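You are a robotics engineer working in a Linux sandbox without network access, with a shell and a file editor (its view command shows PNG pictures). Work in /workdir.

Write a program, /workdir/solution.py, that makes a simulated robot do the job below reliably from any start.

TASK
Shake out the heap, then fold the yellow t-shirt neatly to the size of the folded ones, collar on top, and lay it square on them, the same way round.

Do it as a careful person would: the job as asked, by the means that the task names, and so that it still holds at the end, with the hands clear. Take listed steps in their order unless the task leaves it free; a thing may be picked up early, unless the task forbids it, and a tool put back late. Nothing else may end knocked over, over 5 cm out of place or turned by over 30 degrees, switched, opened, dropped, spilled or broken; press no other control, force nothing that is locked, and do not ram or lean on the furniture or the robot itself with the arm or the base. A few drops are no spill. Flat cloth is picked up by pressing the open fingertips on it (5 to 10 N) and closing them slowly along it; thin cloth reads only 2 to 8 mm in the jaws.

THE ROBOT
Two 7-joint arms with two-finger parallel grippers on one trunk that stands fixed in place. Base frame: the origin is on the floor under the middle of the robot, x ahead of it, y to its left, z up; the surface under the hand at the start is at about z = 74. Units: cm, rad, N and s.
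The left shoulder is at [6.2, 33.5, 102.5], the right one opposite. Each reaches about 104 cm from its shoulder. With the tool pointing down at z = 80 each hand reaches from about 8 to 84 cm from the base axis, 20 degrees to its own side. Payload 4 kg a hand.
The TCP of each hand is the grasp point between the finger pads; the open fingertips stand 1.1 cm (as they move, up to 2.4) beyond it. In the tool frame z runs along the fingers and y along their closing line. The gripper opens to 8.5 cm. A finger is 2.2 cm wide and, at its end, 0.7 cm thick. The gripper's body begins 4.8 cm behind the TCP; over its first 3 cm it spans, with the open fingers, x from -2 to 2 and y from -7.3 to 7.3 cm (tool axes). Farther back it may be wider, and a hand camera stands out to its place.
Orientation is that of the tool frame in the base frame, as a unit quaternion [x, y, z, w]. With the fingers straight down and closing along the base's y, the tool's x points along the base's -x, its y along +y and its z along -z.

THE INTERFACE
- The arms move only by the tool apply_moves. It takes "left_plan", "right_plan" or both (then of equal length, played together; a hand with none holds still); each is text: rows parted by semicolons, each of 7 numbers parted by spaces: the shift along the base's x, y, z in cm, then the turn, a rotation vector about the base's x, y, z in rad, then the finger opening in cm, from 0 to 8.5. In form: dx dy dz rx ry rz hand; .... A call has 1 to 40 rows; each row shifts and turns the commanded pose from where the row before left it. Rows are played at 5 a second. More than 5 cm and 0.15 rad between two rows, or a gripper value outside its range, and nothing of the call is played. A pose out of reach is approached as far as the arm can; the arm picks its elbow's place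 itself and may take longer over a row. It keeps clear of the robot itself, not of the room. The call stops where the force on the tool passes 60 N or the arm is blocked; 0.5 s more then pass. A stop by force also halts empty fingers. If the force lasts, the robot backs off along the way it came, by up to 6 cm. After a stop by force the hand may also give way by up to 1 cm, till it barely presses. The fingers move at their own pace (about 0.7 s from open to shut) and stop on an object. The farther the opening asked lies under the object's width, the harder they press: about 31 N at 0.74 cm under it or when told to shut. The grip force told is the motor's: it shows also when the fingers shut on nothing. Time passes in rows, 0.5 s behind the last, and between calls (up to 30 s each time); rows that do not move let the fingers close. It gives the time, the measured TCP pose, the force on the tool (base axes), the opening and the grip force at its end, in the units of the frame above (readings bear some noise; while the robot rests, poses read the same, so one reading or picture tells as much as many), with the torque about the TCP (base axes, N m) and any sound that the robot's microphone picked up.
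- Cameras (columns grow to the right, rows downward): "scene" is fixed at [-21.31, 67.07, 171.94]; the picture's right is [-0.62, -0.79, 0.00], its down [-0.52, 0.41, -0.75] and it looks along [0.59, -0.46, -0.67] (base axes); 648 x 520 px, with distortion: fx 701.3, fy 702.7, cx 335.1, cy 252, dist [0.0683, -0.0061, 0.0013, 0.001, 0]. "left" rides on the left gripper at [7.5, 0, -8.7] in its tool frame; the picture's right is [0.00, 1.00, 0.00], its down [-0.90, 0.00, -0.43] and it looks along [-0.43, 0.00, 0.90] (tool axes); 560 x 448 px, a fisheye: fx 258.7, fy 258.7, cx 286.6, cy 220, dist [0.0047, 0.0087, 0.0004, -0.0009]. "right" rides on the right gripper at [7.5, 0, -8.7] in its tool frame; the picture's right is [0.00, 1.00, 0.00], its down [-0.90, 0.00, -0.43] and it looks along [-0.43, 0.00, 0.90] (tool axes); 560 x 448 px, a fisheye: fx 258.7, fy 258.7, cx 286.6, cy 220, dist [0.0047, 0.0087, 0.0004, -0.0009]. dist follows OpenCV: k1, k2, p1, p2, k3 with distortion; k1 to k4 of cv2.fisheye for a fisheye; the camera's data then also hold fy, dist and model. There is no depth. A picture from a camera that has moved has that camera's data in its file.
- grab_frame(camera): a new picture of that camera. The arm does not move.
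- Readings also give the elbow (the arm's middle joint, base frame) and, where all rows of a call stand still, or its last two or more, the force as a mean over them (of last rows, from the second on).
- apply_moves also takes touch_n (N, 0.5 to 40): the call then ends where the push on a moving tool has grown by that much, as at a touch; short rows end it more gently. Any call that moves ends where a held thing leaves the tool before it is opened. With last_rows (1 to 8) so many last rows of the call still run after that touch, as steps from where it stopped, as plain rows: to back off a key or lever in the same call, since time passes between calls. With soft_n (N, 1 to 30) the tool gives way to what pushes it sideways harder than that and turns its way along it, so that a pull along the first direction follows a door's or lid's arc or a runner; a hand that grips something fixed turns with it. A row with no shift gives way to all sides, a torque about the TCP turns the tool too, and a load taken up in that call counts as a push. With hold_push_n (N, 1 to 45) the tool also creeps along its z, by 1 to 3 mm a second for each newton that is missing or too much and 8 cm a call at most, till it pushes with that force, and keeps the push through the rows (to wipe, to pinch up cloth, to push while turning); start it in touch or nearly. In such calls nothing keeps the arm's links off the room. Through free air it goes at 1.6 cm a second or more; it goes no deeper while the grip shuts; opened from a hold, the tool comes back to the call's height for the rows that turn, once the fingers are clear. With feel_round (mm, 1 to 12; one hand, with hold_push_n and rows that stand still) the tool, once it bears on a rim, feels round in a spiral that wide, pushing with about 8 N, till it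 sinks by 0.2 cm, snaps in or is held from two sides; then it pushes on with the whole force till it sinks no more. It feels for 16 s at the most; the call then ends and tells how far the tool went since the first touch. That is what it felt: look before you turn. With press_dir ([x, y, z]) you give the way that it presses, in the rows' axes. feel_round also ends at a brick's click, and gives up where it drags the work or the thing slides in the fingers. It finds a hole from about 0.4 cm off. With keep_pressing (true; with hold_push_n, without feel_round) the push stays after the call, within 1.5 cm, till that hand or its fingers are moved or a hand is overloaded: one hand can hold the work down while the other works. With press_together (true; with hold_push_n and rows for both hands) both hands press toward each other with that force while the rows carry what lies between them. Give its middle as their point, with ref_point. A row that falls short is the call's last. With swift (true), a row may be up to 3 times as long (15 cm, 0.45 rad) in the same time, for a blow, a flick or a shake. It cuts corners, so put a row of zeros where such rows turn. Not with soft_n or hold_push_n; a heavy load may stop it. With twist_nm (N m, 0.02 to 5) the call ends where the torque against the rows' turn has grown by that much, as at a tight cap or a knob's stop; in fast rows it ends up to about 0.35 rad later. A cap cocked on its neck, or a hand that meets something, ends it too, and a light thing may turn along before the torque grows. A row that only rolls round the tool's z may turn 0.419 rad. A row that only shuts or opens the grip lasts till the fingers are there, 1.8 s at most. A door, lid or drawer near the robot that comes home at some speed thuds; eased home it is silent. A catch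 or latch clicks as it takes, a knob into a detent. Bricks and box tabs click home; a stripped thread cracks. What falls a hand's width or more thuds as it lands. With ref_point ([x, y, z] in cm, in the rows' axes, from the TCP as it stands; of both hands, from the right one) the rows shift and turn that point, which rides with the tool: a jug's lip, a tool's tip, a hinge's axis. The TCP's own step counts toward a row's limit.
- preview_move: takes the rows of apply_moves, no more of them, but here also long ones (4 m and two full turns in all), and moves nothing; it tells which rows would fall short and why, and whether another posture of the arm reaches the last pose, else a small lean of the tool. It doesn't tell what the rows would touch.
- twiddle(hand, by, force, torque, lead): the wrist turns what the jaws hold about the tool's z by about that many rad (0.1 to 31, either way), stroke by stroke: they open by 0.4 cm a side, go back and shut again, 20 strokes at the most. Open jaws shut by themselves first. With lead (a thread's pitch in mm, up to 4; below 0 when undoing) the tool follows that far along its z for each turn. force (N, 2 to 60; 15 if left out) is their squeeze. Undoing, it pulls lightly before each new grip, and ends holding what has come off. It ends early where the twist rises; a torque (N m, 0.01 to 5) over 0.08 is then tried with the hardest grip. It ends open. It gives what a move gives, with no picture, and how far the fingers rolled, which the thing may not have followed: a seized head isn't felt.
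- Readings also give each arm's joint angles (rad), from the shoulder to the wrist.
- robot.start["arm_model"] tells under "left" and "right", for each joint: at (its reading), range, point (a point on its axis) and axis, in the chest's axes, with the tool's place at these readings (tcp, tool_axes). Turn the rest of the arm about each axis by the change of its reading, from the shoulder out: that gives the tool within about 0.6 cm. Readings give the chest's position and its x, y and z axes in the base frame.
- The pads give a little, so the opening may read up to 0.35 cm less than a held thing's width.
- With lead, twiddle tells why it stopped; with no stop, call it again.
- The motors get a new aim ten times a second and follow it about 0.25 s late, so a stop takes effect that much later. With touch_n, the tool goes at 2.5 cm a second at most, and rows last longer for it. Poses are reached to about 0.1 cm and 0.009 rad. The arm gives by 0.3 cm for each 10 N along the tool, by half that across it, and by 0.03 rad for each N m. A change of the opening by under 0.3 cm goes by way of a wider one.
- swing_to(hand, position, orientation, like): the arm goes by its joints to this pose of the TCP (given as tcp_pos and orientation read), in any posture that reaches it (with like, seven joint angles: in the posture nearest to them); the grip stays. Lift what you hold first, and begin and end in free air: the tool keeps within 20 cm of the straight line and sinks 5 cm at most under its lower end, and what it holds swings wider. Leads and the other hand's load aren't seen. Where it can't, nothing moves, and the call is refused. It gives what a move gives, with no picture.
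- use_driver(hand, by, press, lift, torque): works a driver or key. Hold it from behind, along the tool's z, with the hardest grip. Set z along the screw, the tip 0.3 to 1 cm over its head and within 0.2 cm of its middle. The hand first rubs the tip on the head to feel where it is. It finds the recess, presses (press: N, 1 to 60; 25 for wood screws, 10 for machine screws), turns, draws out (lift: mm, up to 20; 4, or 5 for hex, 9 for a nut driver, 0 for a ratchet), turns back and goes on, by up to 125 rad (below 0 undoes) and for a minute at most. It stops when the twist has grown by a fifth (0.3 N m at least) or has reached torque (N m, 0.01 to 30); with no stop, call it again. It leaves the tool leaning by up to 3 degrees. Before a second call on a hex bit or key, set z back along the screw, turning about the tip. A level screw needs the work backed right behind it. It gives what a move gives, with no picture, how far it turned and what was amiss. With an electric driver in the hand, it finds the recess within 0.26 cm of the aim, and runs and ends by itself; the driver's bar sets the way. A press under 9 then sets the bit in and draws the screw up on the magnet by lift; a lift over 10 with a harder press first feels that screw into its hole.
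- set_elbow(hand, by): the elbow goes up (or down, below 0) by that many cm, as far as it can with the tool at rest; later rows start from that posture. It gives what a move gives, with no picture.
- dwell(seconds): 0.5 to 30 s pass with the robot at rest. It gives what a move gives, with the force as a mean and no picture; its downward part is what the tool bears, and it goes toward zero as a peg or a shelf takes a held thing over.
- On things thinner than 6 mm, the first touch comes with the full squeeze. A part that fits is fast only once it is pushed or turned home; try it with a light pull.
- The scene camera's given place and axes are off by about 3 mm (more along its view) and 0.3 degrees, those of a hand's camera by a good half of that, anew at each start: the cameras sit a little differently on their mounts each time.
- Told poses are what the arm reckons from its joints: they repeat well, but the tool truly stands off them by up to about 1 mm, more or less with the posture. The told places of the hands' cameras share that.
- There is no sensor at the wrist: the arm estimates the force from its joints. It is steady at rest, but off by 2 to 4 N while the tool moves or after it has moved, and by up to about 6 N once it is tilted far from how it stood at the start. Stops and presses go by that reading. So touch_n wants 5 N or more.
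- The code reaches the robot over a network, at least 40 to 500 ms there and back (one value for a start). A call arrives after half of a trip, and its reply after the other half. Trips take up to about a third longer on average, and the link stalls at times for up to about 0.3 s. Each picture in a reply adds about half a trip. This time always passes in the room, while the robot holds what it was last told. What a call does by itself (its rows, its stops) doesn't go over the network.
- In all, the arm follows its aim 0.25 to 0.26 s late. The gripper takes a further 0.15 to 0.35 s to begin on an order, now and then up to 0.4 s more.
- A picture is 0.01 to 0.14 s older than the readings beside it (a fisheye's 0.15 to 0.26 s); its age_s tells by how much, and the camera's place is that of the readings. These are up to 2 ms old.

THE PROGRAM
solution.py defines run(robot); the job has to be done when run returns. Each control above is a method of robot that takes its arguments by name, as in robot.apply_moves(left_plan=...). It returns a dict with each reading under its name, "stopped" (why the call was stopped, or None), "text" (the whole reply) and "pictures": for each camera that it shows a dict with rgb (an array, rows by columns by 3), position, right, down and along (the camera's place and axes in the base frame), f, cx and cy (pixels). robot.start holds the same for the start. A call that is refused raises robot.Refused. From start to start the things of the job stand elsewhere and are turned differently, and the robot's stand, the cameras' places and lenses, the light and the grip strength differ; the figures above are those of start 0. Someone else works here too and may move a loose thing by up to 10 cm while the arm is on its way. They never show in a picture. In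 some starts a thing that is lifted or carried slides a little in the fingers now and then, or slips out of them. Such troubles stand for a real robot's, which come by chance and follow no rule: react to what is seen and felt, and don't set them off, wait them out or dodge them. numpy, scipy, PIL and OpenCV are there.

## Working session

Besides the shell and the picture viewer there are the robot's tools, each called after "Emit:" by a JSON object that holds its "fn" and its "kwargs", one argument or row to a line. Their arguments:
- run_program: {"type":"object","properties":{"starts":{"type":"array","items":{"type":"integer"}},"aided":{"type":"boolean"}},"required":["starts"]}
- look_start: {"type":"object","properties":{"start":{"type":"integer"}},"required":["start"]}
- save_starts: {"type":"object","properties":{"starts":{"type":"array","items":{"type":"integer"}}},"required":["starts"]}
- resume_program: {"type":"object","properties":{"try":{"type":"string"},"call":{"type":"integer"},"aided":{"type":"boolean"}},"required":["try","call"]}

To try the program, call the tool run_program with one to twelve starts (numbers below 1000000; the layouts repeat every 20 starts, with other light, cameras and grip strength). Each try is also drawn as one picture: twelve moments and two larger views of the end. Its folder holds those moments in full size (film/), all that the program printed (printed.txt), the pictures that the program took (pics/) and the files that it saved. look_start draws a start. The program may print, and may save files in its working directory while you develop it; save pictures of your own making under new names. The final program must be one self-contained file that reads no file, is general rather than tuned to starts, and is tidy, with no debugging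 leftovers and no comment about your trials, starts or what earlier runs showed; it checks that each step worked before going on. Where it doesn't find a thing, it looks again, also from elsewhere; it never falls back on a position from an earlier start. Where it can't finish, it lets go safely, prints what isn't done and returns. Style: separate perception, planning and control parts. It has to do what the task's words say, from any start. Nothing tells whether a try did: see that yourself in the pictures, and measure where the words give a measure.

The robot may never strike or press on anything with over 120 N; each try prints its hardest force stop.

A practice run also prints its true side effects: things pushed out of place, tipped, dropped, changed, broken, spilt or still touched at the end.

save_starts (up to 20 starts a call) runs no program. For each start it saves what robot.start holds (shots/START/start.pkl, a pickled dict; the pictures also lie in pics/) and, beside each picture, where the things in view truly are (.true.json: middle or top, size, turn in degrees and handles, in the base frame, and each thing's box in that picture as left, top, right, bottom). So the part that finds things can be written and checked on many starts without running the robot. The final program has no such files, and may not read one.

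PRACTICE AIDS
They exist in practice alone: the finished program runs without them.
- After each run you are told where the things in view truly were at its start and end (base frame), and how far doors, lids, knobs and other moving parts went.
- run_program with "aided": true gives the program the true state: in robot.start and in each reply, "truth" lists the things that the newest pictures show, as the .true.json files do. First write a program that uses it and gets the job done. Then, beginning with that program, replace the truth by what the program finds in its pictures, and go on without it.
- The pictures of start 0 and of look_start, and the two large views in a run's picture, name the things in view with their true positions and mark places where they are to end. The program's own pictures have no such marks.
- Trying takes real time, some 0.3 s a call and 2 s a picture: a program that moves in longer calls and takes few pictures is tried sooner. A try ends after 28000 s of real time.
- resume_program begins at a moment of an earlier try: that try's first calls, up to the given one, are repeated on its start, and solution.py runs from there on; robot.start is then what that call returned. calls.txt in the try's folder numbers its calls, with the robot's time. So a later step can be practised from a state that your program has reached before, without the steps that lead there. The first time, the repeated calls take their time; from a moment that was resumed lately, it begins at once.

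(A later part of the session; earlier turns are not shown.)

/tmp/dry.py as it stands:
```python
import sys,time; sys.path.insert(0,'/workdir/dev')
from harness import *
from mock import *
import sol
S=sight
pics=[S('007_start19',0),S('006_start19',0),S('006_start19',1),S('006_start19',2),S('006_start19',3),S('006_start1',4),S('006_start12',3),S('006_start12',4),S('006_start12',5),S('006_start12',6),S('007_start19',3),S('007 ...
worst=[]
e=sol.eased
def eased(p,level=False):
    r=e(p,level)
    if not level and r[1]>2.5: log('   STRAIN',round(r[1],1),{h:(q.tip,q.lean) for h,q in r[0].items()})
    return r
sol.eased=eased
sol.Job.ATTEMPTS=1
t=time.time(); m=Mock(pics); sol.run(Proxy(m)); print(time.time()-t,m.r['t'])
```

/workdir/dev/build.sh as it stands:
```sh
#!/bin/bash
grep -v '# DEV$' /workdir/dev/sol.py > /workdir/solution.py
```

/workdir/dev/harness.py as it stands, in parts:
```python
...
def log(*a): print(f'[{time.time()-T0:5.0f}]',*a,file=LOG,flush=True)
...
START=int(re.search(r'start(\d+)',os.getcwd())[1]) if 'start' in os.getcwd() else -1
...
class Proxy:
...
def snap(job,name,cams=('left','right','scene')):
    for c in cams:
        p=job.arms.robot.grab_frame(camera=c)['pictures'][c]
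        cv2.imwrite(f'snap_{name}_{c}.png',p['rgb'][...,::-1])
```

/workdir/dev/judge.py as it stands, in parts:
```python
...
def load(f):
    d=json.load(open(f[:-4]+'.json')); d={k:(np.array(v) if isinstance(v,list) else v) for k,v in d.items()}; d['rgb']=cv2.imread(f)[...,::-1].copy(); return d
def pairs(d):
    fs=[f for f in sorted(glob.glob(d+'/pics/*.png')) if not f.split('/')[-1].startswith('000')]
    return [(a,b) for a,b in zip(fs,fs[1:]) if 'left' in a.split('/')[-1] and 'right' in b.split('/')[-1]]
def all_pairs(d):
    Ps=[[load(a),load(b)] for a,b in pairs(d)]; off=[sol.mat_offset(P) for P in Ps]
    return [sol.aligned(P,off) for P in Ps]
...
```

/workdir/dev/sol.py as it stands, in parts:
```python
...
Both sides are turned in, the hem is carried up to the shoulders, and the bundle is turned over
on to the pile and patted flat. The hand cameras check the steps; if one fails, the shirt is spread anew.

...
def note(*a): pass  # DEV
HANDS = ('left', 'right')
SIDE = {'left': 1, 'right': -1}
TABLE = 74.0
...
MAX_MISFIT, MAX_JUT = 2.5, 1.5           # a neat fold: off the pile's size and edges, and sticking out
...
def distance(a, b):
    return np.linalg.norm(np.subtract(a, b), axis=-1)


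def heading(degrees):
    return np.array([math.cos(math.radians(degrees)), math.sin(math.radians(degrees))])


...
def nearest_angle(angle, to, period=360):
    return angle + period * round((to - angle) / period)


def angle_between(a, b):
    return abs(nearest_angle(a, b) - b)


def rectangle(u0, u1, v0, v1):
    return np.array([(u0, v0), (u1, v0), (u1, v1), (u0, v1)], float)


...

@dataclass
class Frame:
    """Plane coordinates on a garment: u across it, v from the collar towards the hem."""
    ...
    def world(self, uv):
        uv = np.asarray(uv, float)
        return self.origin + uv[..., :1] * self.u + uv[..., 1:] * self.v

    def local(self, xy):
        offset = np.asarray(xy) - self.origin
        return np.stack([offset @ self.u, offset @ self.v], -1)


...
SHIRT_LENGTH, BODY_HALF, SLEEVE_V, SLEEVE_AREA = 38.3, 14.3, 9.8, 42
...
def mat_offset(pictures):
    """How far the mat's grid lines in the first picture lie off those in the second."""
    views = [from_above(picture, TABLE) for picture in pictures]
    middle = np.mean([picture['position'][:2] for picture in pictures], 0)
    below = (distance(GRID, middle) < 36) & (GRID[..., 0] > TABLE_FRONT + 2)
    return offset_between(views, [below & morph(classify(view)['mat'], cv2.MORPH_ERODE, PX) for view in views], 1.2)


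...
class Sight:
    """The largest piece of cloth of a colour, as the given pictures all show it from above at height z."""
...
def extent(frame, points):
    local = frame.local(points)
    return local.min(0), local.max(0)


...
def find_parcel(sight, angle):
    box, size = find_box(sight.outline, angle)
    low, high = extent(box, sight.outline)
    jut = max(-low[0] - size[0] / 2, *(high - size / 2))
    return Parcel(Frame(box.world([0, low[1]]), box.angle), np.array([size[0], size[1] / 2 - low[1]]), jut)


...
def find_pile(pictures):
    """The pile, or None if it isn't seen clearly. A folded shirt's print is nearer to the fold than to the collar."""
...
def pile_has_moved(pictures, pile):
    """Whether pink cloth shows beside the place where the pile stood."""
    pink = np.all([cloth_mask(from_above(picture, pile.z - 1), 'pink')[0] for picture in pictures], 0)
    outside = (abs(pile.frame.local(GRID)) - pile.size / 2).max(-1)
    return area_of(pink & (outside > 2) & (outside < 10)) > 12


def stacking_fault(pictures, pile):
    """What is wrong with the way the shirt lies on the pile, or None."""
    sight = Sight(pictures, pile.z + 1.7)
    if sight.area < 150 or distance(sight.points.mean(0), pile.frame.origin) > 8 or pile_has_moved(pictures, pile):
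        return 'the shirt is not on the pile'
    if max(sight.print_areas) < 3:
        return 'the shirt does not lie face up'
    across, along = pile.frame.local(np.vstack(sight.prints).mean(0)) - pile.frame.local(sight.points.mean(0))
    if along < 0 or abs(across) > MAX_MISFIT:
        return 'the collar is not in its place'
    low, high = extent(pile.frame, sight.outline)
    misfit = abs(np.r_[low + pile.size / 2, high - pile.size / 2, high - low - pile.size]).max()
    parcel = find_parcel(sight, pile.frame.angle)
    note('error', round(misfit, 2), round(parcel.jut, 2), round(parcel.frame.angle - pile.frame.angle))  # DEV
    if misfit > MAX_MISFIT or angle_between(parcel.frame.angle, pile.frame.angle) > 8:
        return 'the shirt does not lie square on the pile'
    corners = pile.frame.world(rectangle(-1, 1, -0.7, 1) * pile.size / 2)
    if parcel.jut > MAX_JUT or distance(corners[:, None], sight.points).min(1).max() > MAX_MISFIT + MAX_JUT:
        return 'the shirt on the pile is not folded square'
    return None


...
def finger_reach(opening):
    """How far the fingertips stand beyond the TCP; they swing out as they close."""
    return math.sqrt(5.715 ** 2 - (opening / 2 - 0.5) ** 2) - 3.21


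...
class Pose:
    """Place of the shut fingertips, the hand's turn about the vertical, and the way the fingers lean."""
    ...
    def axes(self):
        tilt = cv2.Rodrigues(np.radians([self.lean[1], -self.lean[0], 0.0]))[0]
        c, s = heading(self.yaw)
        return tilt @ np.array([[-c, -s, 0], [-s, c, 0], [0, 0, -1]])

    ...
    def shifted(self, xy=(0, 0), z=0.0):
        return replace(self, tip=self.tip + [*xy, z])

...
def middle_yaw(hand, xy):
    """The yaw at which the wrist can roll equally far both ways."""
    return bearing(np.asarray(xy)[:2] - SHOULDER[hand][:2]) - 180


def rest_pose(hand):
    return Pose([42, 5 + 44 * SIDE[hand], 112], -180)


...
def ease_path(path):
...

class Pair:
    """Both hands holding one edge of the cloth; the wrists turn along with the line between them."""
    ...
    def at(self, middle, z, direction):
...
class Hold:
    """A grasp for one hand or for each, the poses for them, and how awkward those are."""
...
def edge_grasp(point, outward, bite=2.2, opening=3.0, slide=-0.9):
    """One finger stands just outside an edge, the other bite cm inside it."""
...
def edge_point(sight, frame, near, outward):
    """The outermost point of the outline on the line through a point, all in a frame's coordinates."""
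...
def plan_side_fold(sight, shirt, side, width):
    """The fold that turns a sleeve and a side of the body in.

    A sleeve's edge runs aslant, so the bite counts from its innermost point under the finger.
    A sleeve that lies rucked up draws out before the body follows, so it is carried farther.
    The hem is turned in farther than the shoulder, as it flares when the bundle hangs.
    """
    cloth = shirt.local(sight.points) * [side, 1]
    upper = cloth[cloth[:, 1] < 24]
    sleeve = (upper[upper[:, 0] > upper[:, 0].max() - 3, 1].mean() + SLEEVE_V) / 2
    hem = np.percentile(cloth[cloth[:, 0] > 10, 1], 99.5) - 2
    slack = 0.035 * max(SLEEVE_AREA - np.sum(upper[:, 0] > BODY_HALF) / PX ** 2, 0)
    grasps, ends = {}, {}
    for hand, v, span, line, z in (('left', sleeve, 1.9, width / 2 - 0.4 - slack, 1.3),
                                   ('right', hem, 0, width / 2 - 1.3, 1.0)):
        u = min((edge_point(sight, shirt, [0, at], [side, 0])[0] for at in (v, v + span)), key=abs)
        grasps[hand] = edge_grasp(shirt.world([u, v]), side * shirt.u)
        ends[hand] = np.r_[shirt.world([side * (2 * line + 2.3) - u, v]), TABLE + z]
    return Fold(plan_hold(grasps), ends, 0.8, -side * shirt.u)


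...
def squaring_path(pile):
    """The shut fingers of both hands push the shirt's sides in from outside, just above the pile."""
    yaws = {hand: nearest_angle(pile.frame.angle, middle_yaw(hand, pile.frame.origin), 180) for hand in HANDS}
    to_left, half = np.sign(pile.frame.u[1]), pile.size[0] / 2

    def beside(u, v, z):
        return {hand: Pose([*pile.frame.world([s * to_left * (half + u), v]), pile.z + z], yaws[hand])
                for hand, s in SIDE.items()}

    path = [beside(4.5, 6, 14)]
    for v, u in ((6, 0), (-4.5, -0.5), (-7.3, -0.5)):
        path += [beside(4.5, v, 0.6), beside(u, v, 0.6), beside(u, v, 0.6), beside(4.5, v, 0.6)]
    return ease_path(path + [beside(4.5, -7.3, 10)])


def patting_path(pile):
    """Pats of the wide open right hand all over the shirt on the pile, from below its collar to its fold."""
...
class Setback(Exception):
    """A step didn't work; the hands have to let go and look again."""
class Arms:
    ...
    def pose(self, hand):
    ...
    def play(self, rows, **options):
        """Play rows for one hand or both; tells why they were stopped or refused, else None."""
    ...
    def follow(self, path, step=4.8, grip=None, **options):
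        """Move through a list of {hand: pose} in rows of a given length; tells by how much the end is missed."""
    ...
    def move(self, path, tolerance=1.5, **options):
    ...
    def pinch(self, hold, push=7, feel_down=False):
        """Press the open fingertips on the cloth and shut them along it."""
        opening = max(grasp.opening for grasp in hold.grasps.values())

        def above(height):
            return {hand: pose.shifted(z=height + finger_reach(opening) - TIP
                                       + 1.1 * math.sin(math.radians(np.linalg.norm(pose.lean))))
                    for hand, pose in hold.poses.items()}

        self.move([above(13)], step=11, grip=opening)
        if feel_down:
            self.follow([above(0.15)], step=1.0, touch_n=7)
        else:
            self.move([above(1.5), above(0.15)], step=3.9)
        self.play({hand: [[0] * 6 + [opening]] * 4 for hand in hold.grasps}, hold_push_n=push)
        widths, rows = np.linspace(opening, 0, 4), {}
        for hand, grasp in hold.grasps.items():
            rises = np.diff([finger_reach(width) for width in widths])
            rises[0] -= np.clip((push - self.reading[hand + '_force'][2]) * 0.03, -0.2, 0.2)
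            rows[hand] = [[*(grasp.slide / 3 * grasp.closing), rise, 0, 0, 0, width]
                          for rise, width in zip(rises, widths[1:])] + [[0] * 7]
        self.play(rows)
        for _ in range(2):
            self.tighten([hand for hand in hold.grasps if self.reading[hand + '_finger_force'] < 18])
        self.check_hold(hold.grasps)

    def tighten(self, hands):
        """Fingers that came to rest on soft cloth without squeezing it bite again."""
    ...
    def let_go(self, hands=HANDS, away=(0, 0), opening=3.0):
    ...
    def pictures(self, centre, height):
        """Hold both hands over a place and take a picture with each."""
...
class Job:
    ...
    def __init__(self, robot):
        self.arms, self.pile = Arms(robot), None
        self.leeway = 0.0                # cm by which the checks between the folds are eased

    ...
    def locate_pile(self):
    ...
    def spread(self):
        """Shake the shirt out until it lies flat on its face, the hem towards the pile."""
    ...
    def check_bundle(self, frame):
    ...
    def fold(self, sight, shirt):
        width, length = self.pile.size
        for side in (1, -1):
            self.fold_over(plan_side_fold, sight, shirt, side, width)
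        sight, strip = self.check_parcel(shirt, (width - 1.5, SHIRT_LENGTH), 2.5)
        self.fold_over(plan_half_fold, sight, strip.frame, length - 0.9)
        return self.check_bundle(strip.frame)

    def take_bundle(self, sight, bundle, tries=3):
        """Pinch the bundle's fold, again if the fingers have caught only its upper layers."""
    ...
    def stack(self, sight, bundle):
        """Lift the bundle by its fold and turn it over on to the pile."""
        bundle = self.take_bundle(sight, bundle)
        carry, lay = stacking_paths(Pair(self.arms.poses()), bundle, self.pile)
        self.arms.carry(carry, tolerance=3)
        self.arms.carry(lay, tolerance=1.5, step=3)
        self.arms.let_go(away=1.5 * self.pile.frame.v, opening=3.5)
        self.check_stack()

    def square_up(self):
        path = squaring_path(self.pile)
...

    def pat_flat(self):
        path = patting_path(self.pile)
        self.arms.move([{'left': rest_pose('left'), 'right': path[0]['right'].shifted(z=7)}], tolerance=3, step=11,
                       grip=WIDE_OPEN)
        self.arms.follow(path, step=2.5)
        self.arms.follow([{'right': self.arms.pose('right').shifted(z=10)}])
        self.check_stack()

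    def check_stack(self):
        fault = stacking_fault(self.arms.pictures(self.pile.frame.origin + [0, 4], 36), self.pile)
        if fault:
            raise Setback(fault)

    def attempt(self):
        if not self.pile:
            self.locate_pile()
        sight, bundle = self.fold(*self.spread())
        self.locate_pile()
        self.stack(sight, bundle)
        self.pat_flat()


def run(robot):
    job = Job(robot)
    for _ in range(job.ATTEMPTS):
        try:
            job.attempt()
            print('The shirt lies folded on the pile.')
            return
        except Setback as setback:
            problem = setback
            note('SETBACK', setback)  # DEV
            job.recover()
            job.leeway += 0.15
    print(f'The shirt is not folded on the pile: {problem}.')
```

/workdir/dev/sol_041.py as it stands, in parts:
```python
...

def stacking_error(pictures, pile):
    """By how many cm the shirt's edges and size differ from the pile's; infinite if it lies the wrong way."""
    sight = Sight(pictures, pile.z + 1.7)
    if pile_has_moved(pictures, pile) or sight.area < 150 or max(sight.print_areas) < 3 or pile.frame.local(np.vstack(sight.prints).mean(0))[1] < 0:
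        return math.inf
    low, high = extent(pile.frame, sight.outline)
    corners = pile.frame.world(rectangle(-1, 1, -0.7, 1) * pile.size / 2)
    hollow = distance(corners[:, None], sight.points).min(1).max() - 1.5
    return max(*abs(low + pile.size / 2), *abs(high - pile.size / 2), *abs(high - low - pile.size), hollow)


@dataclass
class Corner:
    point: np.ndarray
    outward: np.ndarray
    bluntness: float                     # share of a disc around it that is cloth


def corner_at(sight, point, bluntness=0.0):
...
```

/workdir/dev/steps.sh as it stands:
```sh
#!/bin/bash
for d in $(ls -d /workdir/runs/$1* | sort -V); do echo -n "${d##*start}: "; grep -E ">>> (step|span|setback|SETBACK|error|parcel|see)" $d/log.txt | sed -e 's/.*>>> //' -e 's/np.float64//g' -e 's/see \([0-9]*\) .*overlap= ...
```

View /tmp/a.png

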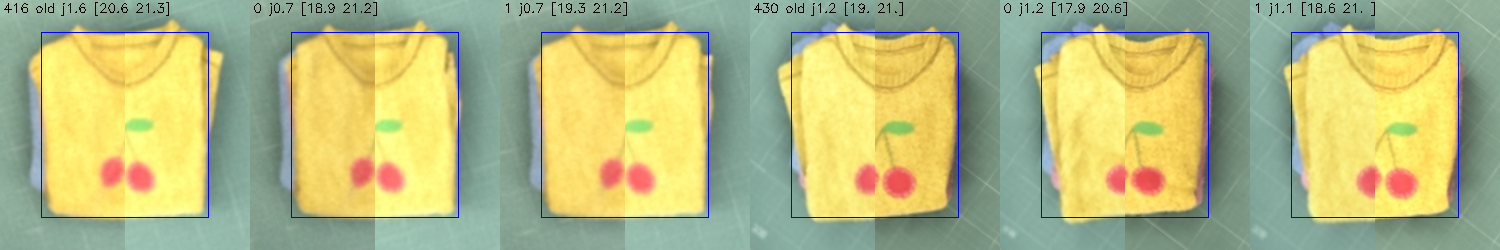

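```bash
cd /workdir; for c in 416:6 430:9 425:9 427:6; do st=${c%:*}; i=${c#*:}; echo $c $(grep grab_frame runs/048_start$st/calls.txt | sed -n "$((2*i+1))p"); done
cat > dev/collar.py <<'EOF'
from harness import *
import judge
from sol import *
P=dict(u=6.2,bite=3.6,opening=5.0,slide=-1.2,end=3.6,endz=4.3)
def collar_hold(sight,bundle):
    grasps, poses, yaw = {}, {}, nearest_angle(bundle.angle - 90, -180)
    for hand, lean in (('left', 14), ('right', -20)):
        point = bundle.world(edge_point(sight, bundle, [SIDE[hand] * P['u'], 5], [0, -1]))
        grasps[hand] = edge_grasp(point, -bundle.v, P['bite'], P['opening'], P['slide'])
        poses[hand] = Pose([*grasps[hand].point, TABLE], yaw, lean * heading(yaw))
    return Hold(grasps, poses, 0.0)
def paths(pair,bundle,pile):
    hang, half, middle = bundle.size[1] - 1.5, pile.size[1] / 2, bundle.frame.world([0, bundle.size[1] / 2])
    turn = nearest_angle(pile.frame.angle - 90 - pair.direction, 90)
    def over_pile(v, z):
        return pair.at(pile.frame.world([0, -v]), pile.z + z, pair.direction + turn)
    carry = [pair.at((pair.middle + middle) / 2, TABLE + 10, pair.direction),
             pair.at(middle, TABLE + hang + 4, pair.direction),
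             pair.at((middle + pile.frame.world([0, 12])) / 2+[4,0], pile.z + hang + 5, pair.direction + turn / 2),
             over_pile(-13, hang + 4)]
    lay = [over_pile(*place) for place in ((-13, hang - 2), (-5, hang - 7), (2.5, 7.5), (half - P['end'], P['endz']))]
    return carry, lay
def setup(robot,i,base='048'):
    job=sol.Job(Proxy(robot)); d=f'/workdir/runs/{base}_start{START}'
    Ps=judge.all_pairs(d); job.pile=find_pile(Ps[i+1])
    job.arms.camera_offsets=[mat_offset([judge.load(a),judge.load(b)]) for a,b in judge.pairs(d)[-5:]]
    sight=Sight(Ps[i],74.9); return job,sight,find_parcel(sight,-90)
def drag(job,sight,bundle):
    A=job.arms; bundle=job.take_bundle(sight,bundle)
    shift=np.array([job.WORK_X,19.5])-bundle.frame.origin
    ps=A.poses(); A.move([{h:p.shifted(z=1.0) for h,p in ps.items()},{h:p.shifted(shift,1.0) for h,p in ps.items()}],step=3)
    A.let_go(away=1.5*bundle.frame.v,opening=3.5)
    return job.check_bundle(Frame(bundle.frame.origin+shift,bundle.frame.angle))
def stack(job,sight,bundle,snaps=False):
    A=job.arms; A.pinch(collar_hold(sight,bundle.frame),push=9)
    carry,lay=paths(Pair(A.poses()),bundle,job.pile)
    if snaps: A.carry(carry[:2],tolerance=3); snap(job,'hang'); carry=carry[2:]
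    A.carry(carry,tolerance=3); A.carry(lay,tolerance=1.5,step=3)
    if snaps: snap(job,'lay')
    A.let_go(away=-1.5*job.pile.frame.v,opening=3.5)
    log('>>>',stacking_fault(A.pictures(job.pile.frame.origin+[0,4],36),job.pile))
EOF
cat > solution.py <<'EOF'
import sys; sys.path.insert(0,'/workdir/dev')
from collar import *
def run(robot):
    job,sight,bundle=setup(robot,{416:6,430:9,425:9,427:6}[START])
    try:
        sight,bundle=drag(job,sight,bundle); stack(job,sight,bundle,True); job.pat_flat()
    except Setback as s: log('>>>',s)
EOF
```

```text
416:6 72 163.1 s grab_frame
430:9 113 232.6 s grab_frame
425:9 115 253.0 s grab_frame
427:6 73 139.9 s grab_frame
```

Emit:
{"fn": "resume_program", "kwargs": {
  "try": "048_start416",
  "call": 71
}}

```text
start 416: the program ran to its end; ended at 243 s after 35 calls; force stops 0; side effects: none; picture: runs/052_start416/film.png
truly, at the start (base frame, cm): yellow t-shirt middle [44.2, 14.8, 77.1], its own corners (two of the hem, then the upper outer ends) [[50.1, 15.0, 74.2], [49.3, 10.1, 74.1], [45.1, 5.3, 74.1], [41.7, 17.1, 74.1]], the middle of its top edge [46.0, 10.8, 77.6], 20% lying open; folded pink t-shirt middle [45.0, -28.8, 77.0], turned -107.0 degrees; folded blue t-shirt middle [45.3, -28.5, 75.0], turned -109.0 degrees
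truly, at the end (base frame, cm): yellow t-shirt middle [40.7, -23.9, 77.5], its own corners (two of the hem, then the upper outer ends) [[53.0, -28.4, 79.3], [53.7, -35.9, 79.6], [34.3, -19.9, 76.1], [37.4, -19.3, 77.5]], the middle of its top edge [30.7, -13.9, 74.2], 48% lying open; folded pink t-shirt middle [45.0, -28.8, 77.0], turned -107.0 degrees; folded blue t-shirt middle [45.3, -28.5, 75.0], turned -109.0 degrees
```

```bash
cd /workdir; cat > dev/show.py <<'EOF'
import sys,glob,cv2,numpy as np,subprocess
base,r=sys.argv[1].split(':'); d=glob.glob(f'/workdir/runs/{r}*')[0]
subprocess.run(['python3','/workdir/dev/seq.py',sys.argv[1]]); a=cv2.imread('/tmp/a.png')
tops=[cv2.imread(f)[:,:260][30:230,30:230] for f in sorted(glob.glob(d+'/top*.png'))]
ims=[cv2.resize(t,(250,250)) for t in tops[1:3]]+[a]; top=np.hstack(ims)
sn=[cv2.resize(cv2.imread(f),(312,250),interpolation=cv2.INTER_AREA) for f in sorted(glob.glob(d+'/snap_*.png')) if 'scene' not in f]
if sn:
    b=np.hstack(sn); w=max(top.shape[1],b.shape[1]); top=np.vstack([np.pad(x,((0,0),(0,w-x.shape[1]),(0,0))) for x in (top,b)])
cv2.imwrite('/tmp/a.png',top)
EOF
python3 dev/show.py 048:052; grep -hE ">>>|STOP| stack| o[01]\..*pinch|pinch.* o[01]\." runs/052*/log.txt | sed -E 's/ q[-0-9.,]*//g; s/np.float64//g' | cut -c8-200
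```

```text
 #4 t=172.4 pinch/take_bundle/drag l:[53.5 18.9 74.8] y-180 ln[-14   0] F[-1 -1  7] o0.64 g35 e[ 39  27 128] r:[40.2 19.1 74.9] y-180 ln[20  0] F[-2 -2  9] o0.56 g35 e[ 28  -6 126] 
 >>> parcel Parcel(frame=Frame(origin=array([47.2, 19.2]), angle=(-91.0)), size=array([17.5, 18.8]), jut=(0.31515542151735154))
 #14 t=192.7 pinch/stack l:[53.5 16.1 74.6] y-181 ln[-14   0] F[-4  3  6] o0.32 g35 e[ 39  25 127] r:[41.2 17.  74.8] y-181 ln[20  0] F[ 0 -1  8] o0.4 g35 e[ 25  -5 128] 
 #15 t=195.8 stack l:[53.   9.3 94.9] y-181 ln[-14  -7] F[-2  1  0] o0.32 g35 e[ 33  26 134] r:[40.7 10.1 94.8] y-181 ln[18  8] F[-1  0  1] o0.36 g35 e[ 21 -21 140] 
 #19 t=201.7 stack l:[ 34.3 -19.3  99.1] y-103 ln[ -5 -15] F[-1  1 -3] o0.32 g35 e[ 18  14 138] r:[ 30.8 -31.1  99.1] y-103 ln[ 5 16] F[0 0 0] o0.36 g34 e[  8 -65 130] 
 #20 t=206.1 stack l:[ 52.8 -24.5  82.1] y-103 ln[ -1 -18] F[ 1  0 -3] o0.32 g34 e[ 32   6 123] r:[ 49.3 -36.5  82.2] y-103 ln[ 3 16] F[-1  0 -1] o0.36 g35 e[ 25 -67 119] 
 >>> the shirt does not lie face up
 >>> the shirt does not lie face up
```

View /tmp/a.png

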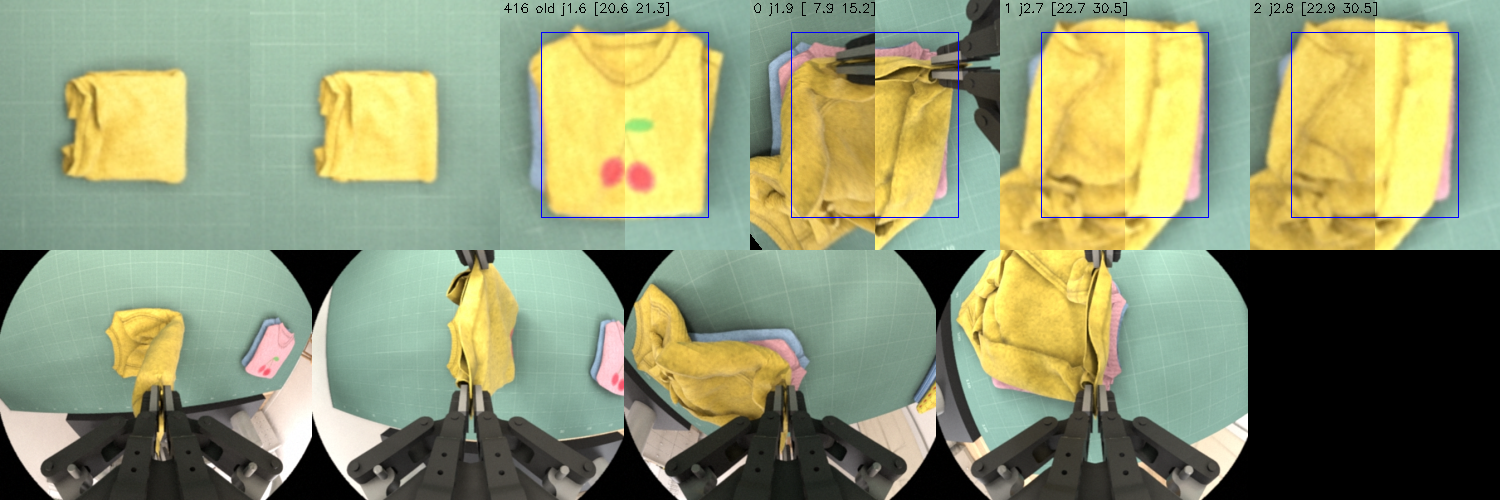

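```bash
cd /workdir; cat >> dev/collar.py <<'EOF'
def scoop(job,sight,bundle,tilt=16,bite=3.8,opening=5.4,u=6.0,push=6,keep=0.75,slide=-1.3):
    A=job.arms; F=bundle.frame; yaw=nearest_angle(F.angle-90,-180); poses={}; s=math.sin(math.radians(tilt))
    for hand,lean in (('left',14),('right',-18)):
        point=F.world(edge_point(sight,F,[SIDE[hand]*u,5],[0,-1]))
        g=edge_grasp(point,-F.v,bite,opening)
        poses[hand]=Pose([*g.point,TABLE],yaw,lean*heading(yaw)+tilt*F.v)
    def above(h): return {k:replace(p,tip=p.tip-(finger_reach(opening)-TIP)*p.axes()[:,2]).shifted(z=h+0.3+(opening/2+0.3)*s) for k,p in poses.items()}
    A.move([above(13)],step=11,grip=opening); A.move([above(1.5),above(0.15)],step=3.9)
    A.play({h:[[0]*6+[opening]]*4 for h in HANDS},hold_push_n=push)
    widths=np.linspace(opening,0,5); rows={}
    for h in HANDS:
        z=poses[h].axes()[:,2]
        rows[h]=[[*(-r*z+[*(-slide/4*F.v),-keep*opening/2*s/4]),0,0,0,w] for r,w in zip(np.diff([finger_reach(w) for w in widths]),widths[1:])]+[[0]*7]
    A.play(rows)
    for _ in range(2): A.tighten([h for h in HANDS if A.reading[h+'_finger_force']<18])
def drag(job,sight,bundle):
    A=job.arms; bundle=job.take_bundle(sight,bundle)
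    shift=np.array([job.WORK_X+1,16.5])-bundle.frame.origin
    ps=A.poses(); A.move([{h:p.shifted(z=1.0) for h,p in ps.items()},{h:p.shifted(shift,1.0) for h,p in ps.items()}],step=3)
    A.let_go(away=1.5*bundle.frame.v,opening=3.5)
    return job.check_bundle(Frame(bundle.frame.origin+shift,bundle.frame.angle))
def stack(job,sight,bundle,snaps=False,**k):
    A=job.arms; scoop(job,sight,bundle,**k)
    carry,lay=paths(Pair(A.poses()),bundle,job.pile)
    if snaps: snap(job,'grip',('left',));A.carry(carry[:2],tolerance=3); snap(job,'hang',('left',)); carry=carry[2:]
    A.carry(carry,tolerance=3); A.carry(lay,tolerance=1.5,step=3)
    if snaps: snap(job,'lay',('left',))
    A.let_go(away=-1.5*job.pile.frame.v,opening=3.5)
    log('>>>',stacking_fault(A.pictures(job.pile.frame.origin+[0,4],36),job.pile))
EOF
cat > dev/rep.sh <<'EOF'
cd /workdir; python3 dev/show.py $1; grep -hE ">>>|STOP|scoop" runs/${1#*:}*/log.txt | sed -E 's/ e\[[^]]*\] q[-0-9.,]*//g; s/np.float64//g' | cut -c8-180; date
EOF
```

```text
(no output)
```

Emit:
{"fn": "resume_program", "kwargs": {
  "try": "048_start416",
  "call": 71
}}

```text
start 416: the program ran to its end; ended at 246 s after 33 calls; force stops 0; side effects: none; picture: runs/053_start416/film.png
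truly, at the start (base frame, cm): yellow t-shirt middle [44.2, 14.8, 77.1], its own corners (two of the hem, then the upper outer ends) [[50.1, 15.0, 74.2], [49.3, 10.1, 74.1], [45.1, 5.3, 74.1], [41.7, 17.1, 74.1]], the middle of its top edge [46.0, 10.8, 77.6], 20% lying open; folded pink t-shirt middle [45.0, -28.8, 77.0], turned -107.0 degrees; folded blue t-shirt middle [45.3, -28.5, 75.0], turned -109.0 degrees
truly, at the end (base frame, cm): yellow t-shirt middle [41.0, -24.0, 77.6], its own corners (two of the hem, then the upper outer ends) [[53.7, -27.9, 79.8], [53.3, -36.1, 79.9], [34.9, -19.1, 76.4], [38.0, -18.9, 78.2]], the middle of its top edge [32.3, -13.1, 74.2], 45% lying open; folded pink t-shirt middle [45.0, -28.8, 77.0], turned -107.0 degrees; folded blue t-shirt middle [45.3, -28.5, 75.0], turned -109.0 degrees
```

```bash
bash /workdir/dev/rep.sh 048:053
```

```text
 >>> parcel Parcel(frame=Frame(origin=array([48.1, 16.3]), angle=(-90.0)), size=array([17.6, 19.2]), jut=(0.2000000000000064))
 #11 t=187.0 scoop/stack l:[54.  14.1 87.8] y-180 ln[-14 -16] F[ 0  0 -3] o5.44 g0 r:[42.4 14.9 87.9] y-180 ln[ 18 -16] F[ 0  0 -1] o5.4 g0 
 #12 t=189.6 scoop/stack l:[54.  14.1 75. ] y-180 ln[-14 -16] F[-1 -1  0] o5.44 g0 r:[42.1 14.9 74.9] y-180 ln[ 18 -16] F[0 1 1] o5.4 g0 
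 #13 t=191.4 scoop/stack l:[53.9 14.1 74.7] y-180 ln[-14 -16] F[-2  0  6] o5.48 g1 r:[42.2 15.  74.7] y-180 ln[ 18 -16] F[-3  1  6] o5.4 g1 
 #14 t=194.0 scoop/stack l:[54.  12.9 74.6] y-180 ln[-14 -16] F[-2  4  5] o0.52 g5 r:[42.1 13.7 74.6] y-180 ln[ 18 -16] F[-1 -1  8] o0.48 g17 
 #15 t=197.7 tighten/scoop/stack l:[54.  13.  74.7] y-180 ln[-14 -16] F[-2  2  0] o0.36 g34 r:[42.  13.6 74.8] y-180 ln[ 18 -16] F[ 0 -1  2] o0.36 g35 
 >>> the shirt does not lie face up
 >>> the shirt does not lie face up
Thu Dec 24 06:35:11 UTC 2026
```

View /tmp/a.png

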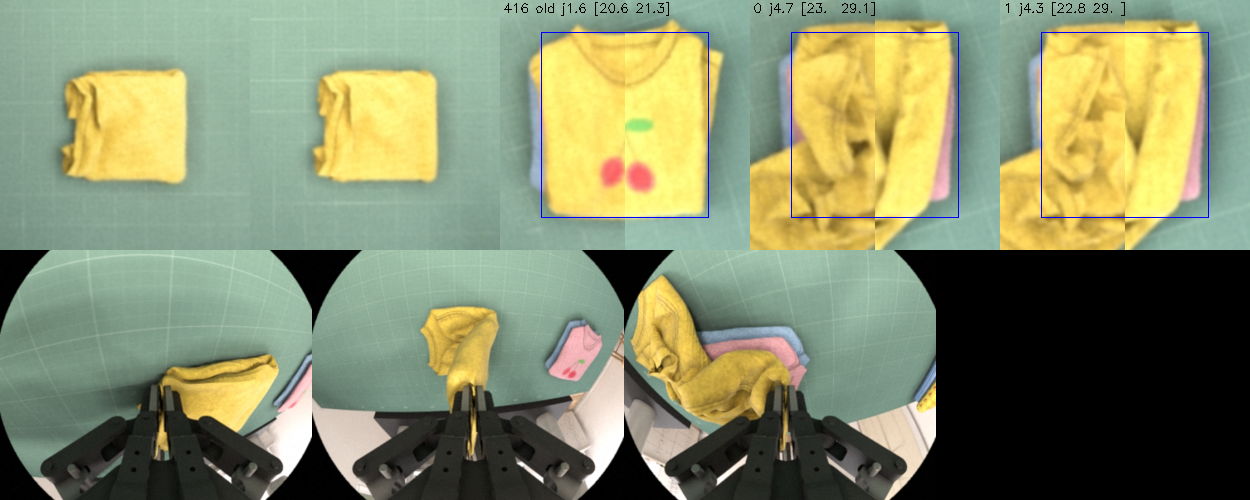

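```bash
cd /workdir; cat > dev/sq.py <<'EOF'
from harness import *
import judge
from sol import *
def sq_path(pile,lean=35,pushes=((-4.5,-1.0),(-7.3,-1.5)),z=0.9,centre=0.0):
    yaws = {hand: nearest_angle(pile.frame.angle, middle_yaw(hand, pile.frame.origin), 180) for hand in HANDS}
    to_left, half = np.sign(pile.frame.u[1]), pile.size[0] / 2
    def beside(u, v, z):
        return {hand: Pose([*pile.frame.world([centre+s * to_left * (half + u), v]), pile.z + z], yaws[hand], -lean*s*to_left*pile.frame.u) for hand, s in SIDE.items()}
    path = [beside(4.5, pushes[0][0], 14)]
    for v, u in pushes: path += [beside(4.5, v, z), beside(u, v, z), beside(u, v, z), beside(4.5, v, z)]
    return ease_path(path + [beside(4.5, pushes[-1][0], 10)])
def setup(robot,base='048'):
    job=sol.Job(Proxy(robot)); d=f'/workdir/runs/{base}_start{START}'
    Ps=judge.all_pairs(d); job.pile=find_pile(Ps[-3])
    job.arms.camera_offsets=[mat_offset([judge.load(a),judge.load(b)]) for a,b in judge.pairs(d)[-5:]]
    return job
def square(job,snaps=False,**k):
    A=job.arms; path=sq_path(job.pile,**k); A.move(path[:1],tolerance=3,step=11,grip=0)
    if snaps:
        A.follow(path[1:-3],step=2.0); snap(job,'in',('left','right')); A.follow(path[-2:],step=2.0)
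    else: A.follow(path[1:],step=2.0)
    log('>>>',stacking_fault(A.pictures(job.pile.frame.origin+[0,4],36),job.pile))
EOF
cat > solution.py <<'EOF'
import sys; sys.path.insert(0,'/workdir/dev')
from sq import *
def run(robot):
    job=setup(robot); square(job,True)
    try: job.pat_flat()
    except Setback as s: log('>>>',s)
EOF
sed -i 's/for t in tops\[1:3\]/for t in tops[1:1]/' dev/show.py; sed -i 's/STOP|scoop/STOP/' dev/rep.sh
```

```text
(no output)
```

Emit:
{"fn": "resume_program", "kwargs": {
  "try": "048_start430",
  "call": 126
}}

```text
start 430: the program ran to its end; ended at 322 s after 16 calls; force stops 0; side effects: none; picture: runs/054_start430/film.png
truly, at the start (base frame, cm): yellow t-shirt middle [45.2, 14.6, 77.4], its own corners (two of the hem, then the upper outer ends) [[54.8, 17.7, 74.3], [45.6, 18.1, 74.1], [38.3, 21.8, 74.4], [48.6, 5.1, 74.1]], the middle of its top edge [35.7, 10.6, 75.1], 23% lying open; folded pink t-shirt middle [43.9, -23.6, 77.0], turned -53.0 degrees; folded blue t-shirt middle [43.8, -23.4, 75.0], turned -55.0 degrees
truly, at the end (base frame, cm): yellow t-shirt middle [43.6, -24.2, 79.2], its own corners (two of the hem, then the upper outer ends) [[46.1, -14.1, 78.7], [54.0, -21.1, 79.3], [46.7, -22.0, 80.0], [42.9, -21.2, 79.0]], the middle of its top edge [52.3, -19.5, 78.7], 29% lying open; folded pink t-shirt middle [44.0, -23.9, 77.0], turned -54.0 degrees; folded blue t-shirt middle [43.8, -23.4, 75.0], turned -56.0 degrees
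```

```bash
bash /workdir/dev/rep.sh 048:054
```

```text
 >>> error 0.73 1.2 0
 >>> None
 >>> error 1.13 1.14 4
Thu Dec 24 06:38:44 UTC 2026
```

View /tmp/a.png

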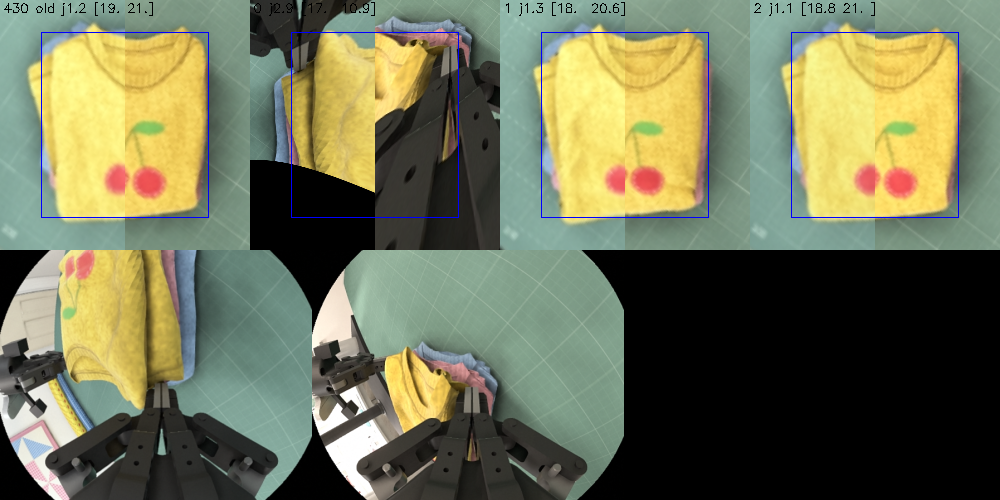

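```bash
cd /workdir; python3 - <<'EOF'
p='dev/sq.py'; s=open(p).read()
s=s.replace("lean=35,pushes=((-4.5,-1.0),(-7.3,-1.5)),z=0.9","lean=20,pushes=((-3,-0.6),(-5.3,-1.3),(-7.3,-1.0)),z=0.5,low=-0.7")
s=s.replace("path += [beside(4.5, v, z), beside(u, v, z), beside(u, v, z), beside(4.5, v, z)]","path += [beside(4.5, v, low), beside(1.3, v, low), beside(u, v, z), beside(u, v, z), beside(3, v, z)]")
s=s.replace("A.follow(path[1:-3],step=2.0); snap(job,'in',('left','right')); A.follow(path[-2:],step=2.0)","A.follow(path[1:10],step=2.0); snap(job,'in',('left','right')); A.follow(path[10:],step=2.0)")
open(p,'w').write(s)
EOF
```

```text
(no output)
```

Emit:
{"fn": "resume_program", "kwargs": {
  "try": "048_start430",
  "call": 126
}}

```text
start 430: the program ran to its end; ended at 305 s after 15 calls; force stops 0; side effects: none; picture: runs/055_start430/film.png
truly, at the start (base frame, cm): yellow t-shirt middle [45.2, 14.6, 77.4], its own corners (two of the hem, then the upper outer ends) [[54.8, 17.7, 74.3], [45.6, 18.1, 74.1], [38.3, 21.8, 74.4], [48.6, 5.1, 74.1]], the middle of its top edge [35.7, 10.6, 75.1], 23% lying open; folded pink t-shirt middle [43.9, -23.6, 77.0], turned -53.0 degrees; folded blue t-shirt middle [43.8, -23.4, 75.0], turned -55.0 degrees
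truly, at the end (base frame, cm): yellow t-shirt middle [41.5, -20.6, 79.1], its own corners (two of the hem, then the upper outer ends) [[43.9, -10.9, 78.0], [52.1, -17.1, 79.0], [44.5, -18.4, 80.1], [40.5, -17.5, 79.0]], the middle of its top edge [50.2, -15.9, 78.5], 27% lying open; folded pink t-shirt middle [42.6, -23.1, 77.0], turned -47.0 degrees; folded blue t-shirt middle [43.4, -23.3, 75.0], turned -54.0 degrees
```

```bash
bash /workdir/dev/rep.sh 048:055
```

```text
 >>> error 4.24 0.79 4
 >>> the shirt does not lie square on the pile
 >>> error 4.0 0.66 4
 >>> the shirt does not lie square on the pile
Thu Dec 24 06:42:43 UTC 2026
```

View /tmp/a.png

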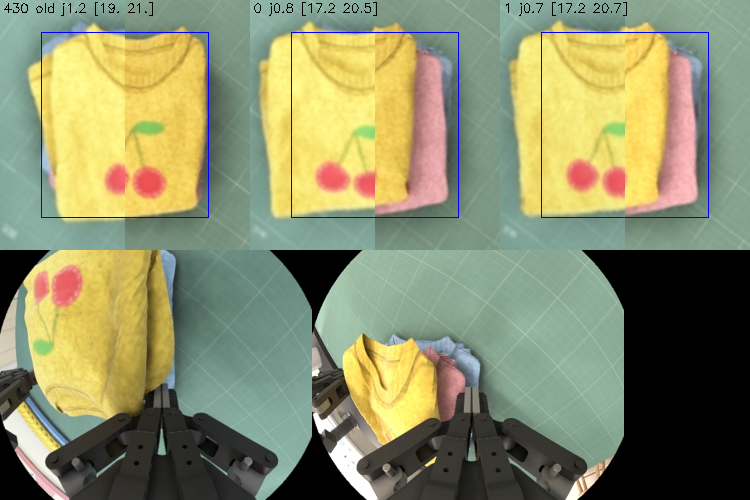

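```bash
cd /workdir; grep -h ">>> pile (" runs/0{38,41,42}*/log.txt | sed -E 's/.*np.float64\(([0-9.]+)\)\)$/\1/' | sort -n | awk '{a[NR]=$1} END{print NR,a[1],a[int(NR*.1)],a[int(NR/2)],a[int(NR*.9)],a[NR]}'
python3 - <<'EOF'
p='dev/sol.py'; s=open(p).read()
old=s[s.index('def stacking_fault('):s.index('@dataclass\nclass Corner')]
new='''def stacking_error(pictures, pile):
    """By how many cm the shirt on the pile misses the measures of a neat fold; infinite if it lies all wrong."""
    sight = Sight(pictures, pile.z + 1.7)
    if sight.area < 150 or max(sight.print_areas) < 3 or pile_has_moved(pictures, pile):
        return math.inf
    parcel = find_parcel(sight, pile.frame.angle)
    across, along = pile.frame.local(np.vstack(sight.prints).mean(0)) - pile.frame.local(sight.points.mean(0))
    if along < 0 or abs(across) > MAX_MISFIT or angle_between(parcel.frame.angle, pile.frame.angle) > 8:
        return math.inf
    low, high = extent(pile.frame, sight.outline)
    misfit = abs(np.r_[low + pile.size / 2, high - pile.size / 2, high - low - pile.size]).max()
    corners = pile.frame.world(rectangle(-1, 1, -0.7, 1) * pile.size / 2)
    bare_corner = distance(corners[:, None], sight.points).min(1).max()
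    note('error', round(misfit, 2), round(parcel.jut, 2), round(parcel.frame.angle - pile.frame.angle))  # DEV
    return max(misfit - MAX_MISFIT, parcel.jut - MAX_JUT, bare_corner - MAX_MISFIT - MAX_JUT)


'''
s=s.replace(old,new)
old=s[s.index('        self.check_stack()\n\n    def square_up'):s.index('def run(robot)')]
new='''
    def pat_flat(self):
        path = patting_path(self.pile)
        self.arms.move([{'left': rest_pose('left'), 'right': path[0]['right'].shifted(z=7)}], tolerance=3, step=11)
        self.arms.follow(path, step=2.5)
        self.arms.follow([{'right': self.arms.pose('right').shifted(z=10)}])

    def square_up(self):
        path = squaring_path(self.pile)
        self.arms.move(path[:1], tolerance=3, step=11, grip=0)
        self.arms.follow(path[1:], step=2.0)

    def check_stack(self, limit):
        """Look at the shirt on the pile; tells its error, which must not be over a limit."""
        error = stacking_error(self.arms.pictures(self.pile.frame.origin + [0, 4], 36), self.pile)
        if error > limit:
            raise Setback('it does not lie neatly on the pile')
        return error

    def tidy_stack(self):
        """Pat the shirt flat, and push its sides in unless it is well within the measures."""
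        self.check_stack(0.7)
        self.pat_flat()
        if self.check_stack(0.7) > -0.4:
            self.square_up()
            self.check_stack(min(self.leeway - 0.15, 0))

    def attempt(self):
        if not self.pile:
            self.locate_pile()
        sight, bundle = self.fold(*self.spread())
        self.locate_pile()
        self.stack(sight, bundle)
        self.tidy_stack()


'''
s=s.replace(old,new)
s=s.replace("[beside(4.5, v, 0.6), beside(u, v, 0.6), beside(u, v, 0.6), beside(4.5, v, 0.6)]","[beside(at, v, 0.7) for at in (4.5, u, u, 4.5)]")
s=s.replace("width / 2 - 0.4 - slack, 1.3)","width / 2 - 0.25 - slack, 1.3)").replace("width / 2 - 1.3, 1.0)","width / 2 - 1.6, 1.0)")
s=s.replace("(width - 1.5, SHIRT_LENGTH)","(width - 1.6, SHIRT_LENGTH)")
s=s.replace("on to the pile and patted flat. The hand cameras check the steps; if one fails, the shirt is spread anew.","on to the pile and tidied there. The hand cameras check the steps; if one fails, the shirt is spread anew.")
s=s.replace("self.leeway = 0.0                # cm by which the checks between the folds are eased","self.leeway = 0.0                # cm by which the checks are eased after setbacks")
s=s.replace("print(f'The shirt is not folded on the pile: {problem}.')","print(f'The shirt is not folded and stacked: {problem}.')")
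open(p,'w').write(s)
EOF
bash dev/build.sh; awk 'length>120' solution.py; python3 -m pyflakes solution.py 2>&1 | head; cd /tmp/dry_start1 && python3 /tmp/dry.py 2>&1 | tail -2; cd /workdir; cat > /tmp/sf.py <<'EOF'
import sys,glob; sys.path.insert(0,'/workdir/dev')
from sol import *; import judge
from multiprocessing import Pool
def one(d):
    Ps=judge.all_pairs(d); pile=find_pile(Ps[-3])
    return f"{d[-3:]}:{stacking_error(Ps[-2],pile):.2f}/{stacking_error(Ps[-1],pile):.2f}(z{pile.z:.1f})"
print(*Pool(8).map(one,sorted(glob.glob('/workdir/runs/04[38]_*'))))
EOF
python3 /tmp/sf.py; grep -n "def stack(" -A9 solution.py
```

```text
75 77.3871585762676 77.50374202770129 77.57010975302713 77.75489110369394 78.06020215875883
python3.13: No module named pyflakes
The shirt is not folded and stacked: a fold came out untidy.
7.983992576599121 231.8000000000001
400:-0.77/-0.85(z78.1) 401:-0.53/-0.58(z77.5) 402:-0.33/-0.29(z77.6) 403:-0.36/-0.77(z77.6) 404:-0.72/-0.63(z77.8) 405:-0.17/-0.23(z77.7) 406:-1.09/-1.11(z77.6) 407:-0.24/-0.36(z77.6) 408:-0.63/-0.59(z77.7) 409:-0.20/-0.44(z77.8) 410:-0.16/-0.03(z77.5) 411:-0.71/-0.83(z77.6) 412:-0.53/-0.66(z77.6) 413:-0.52/-0.53(z77.8) 415:-0.42/-0.76(z77.6) 416:-0.36/-0.02(z77.8) 417:-0.27/-0.56(z77.5) 418:-0.26/-0.26(z77.1) 422:-0.49/-0.73(z77.6) 425:-0.15/-0.24(z77.8) 427:-0.45/-0.83(z77.5) 430:-0.15/-0.46(z77.5) 431:-0.60/-0.67(z77.3) 434:-0.80/-0.72(z77.9)
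1077:    def stack(self, sight, bundle):
1078-        """Lift the bundle by its fold and turn it over on to the pile."""
1079-        bundle = self.take_bundle(sight, bundle)
1080-        carry, lay = stacking_paths(Pair(self.arms.poses()), bundle, self.pile)
1081-        self.arms.carry(carry, tolerance=3)
1082-        self.arms.carry(lay, tolerance=1.5, step=3)
1083-        self.arms.let_go(away=1.5 * self.pile.frame.v, opening=3.5)
1084-
1085-    def pat_flat(self):
1086-        path = patting_path(self.pile)
```

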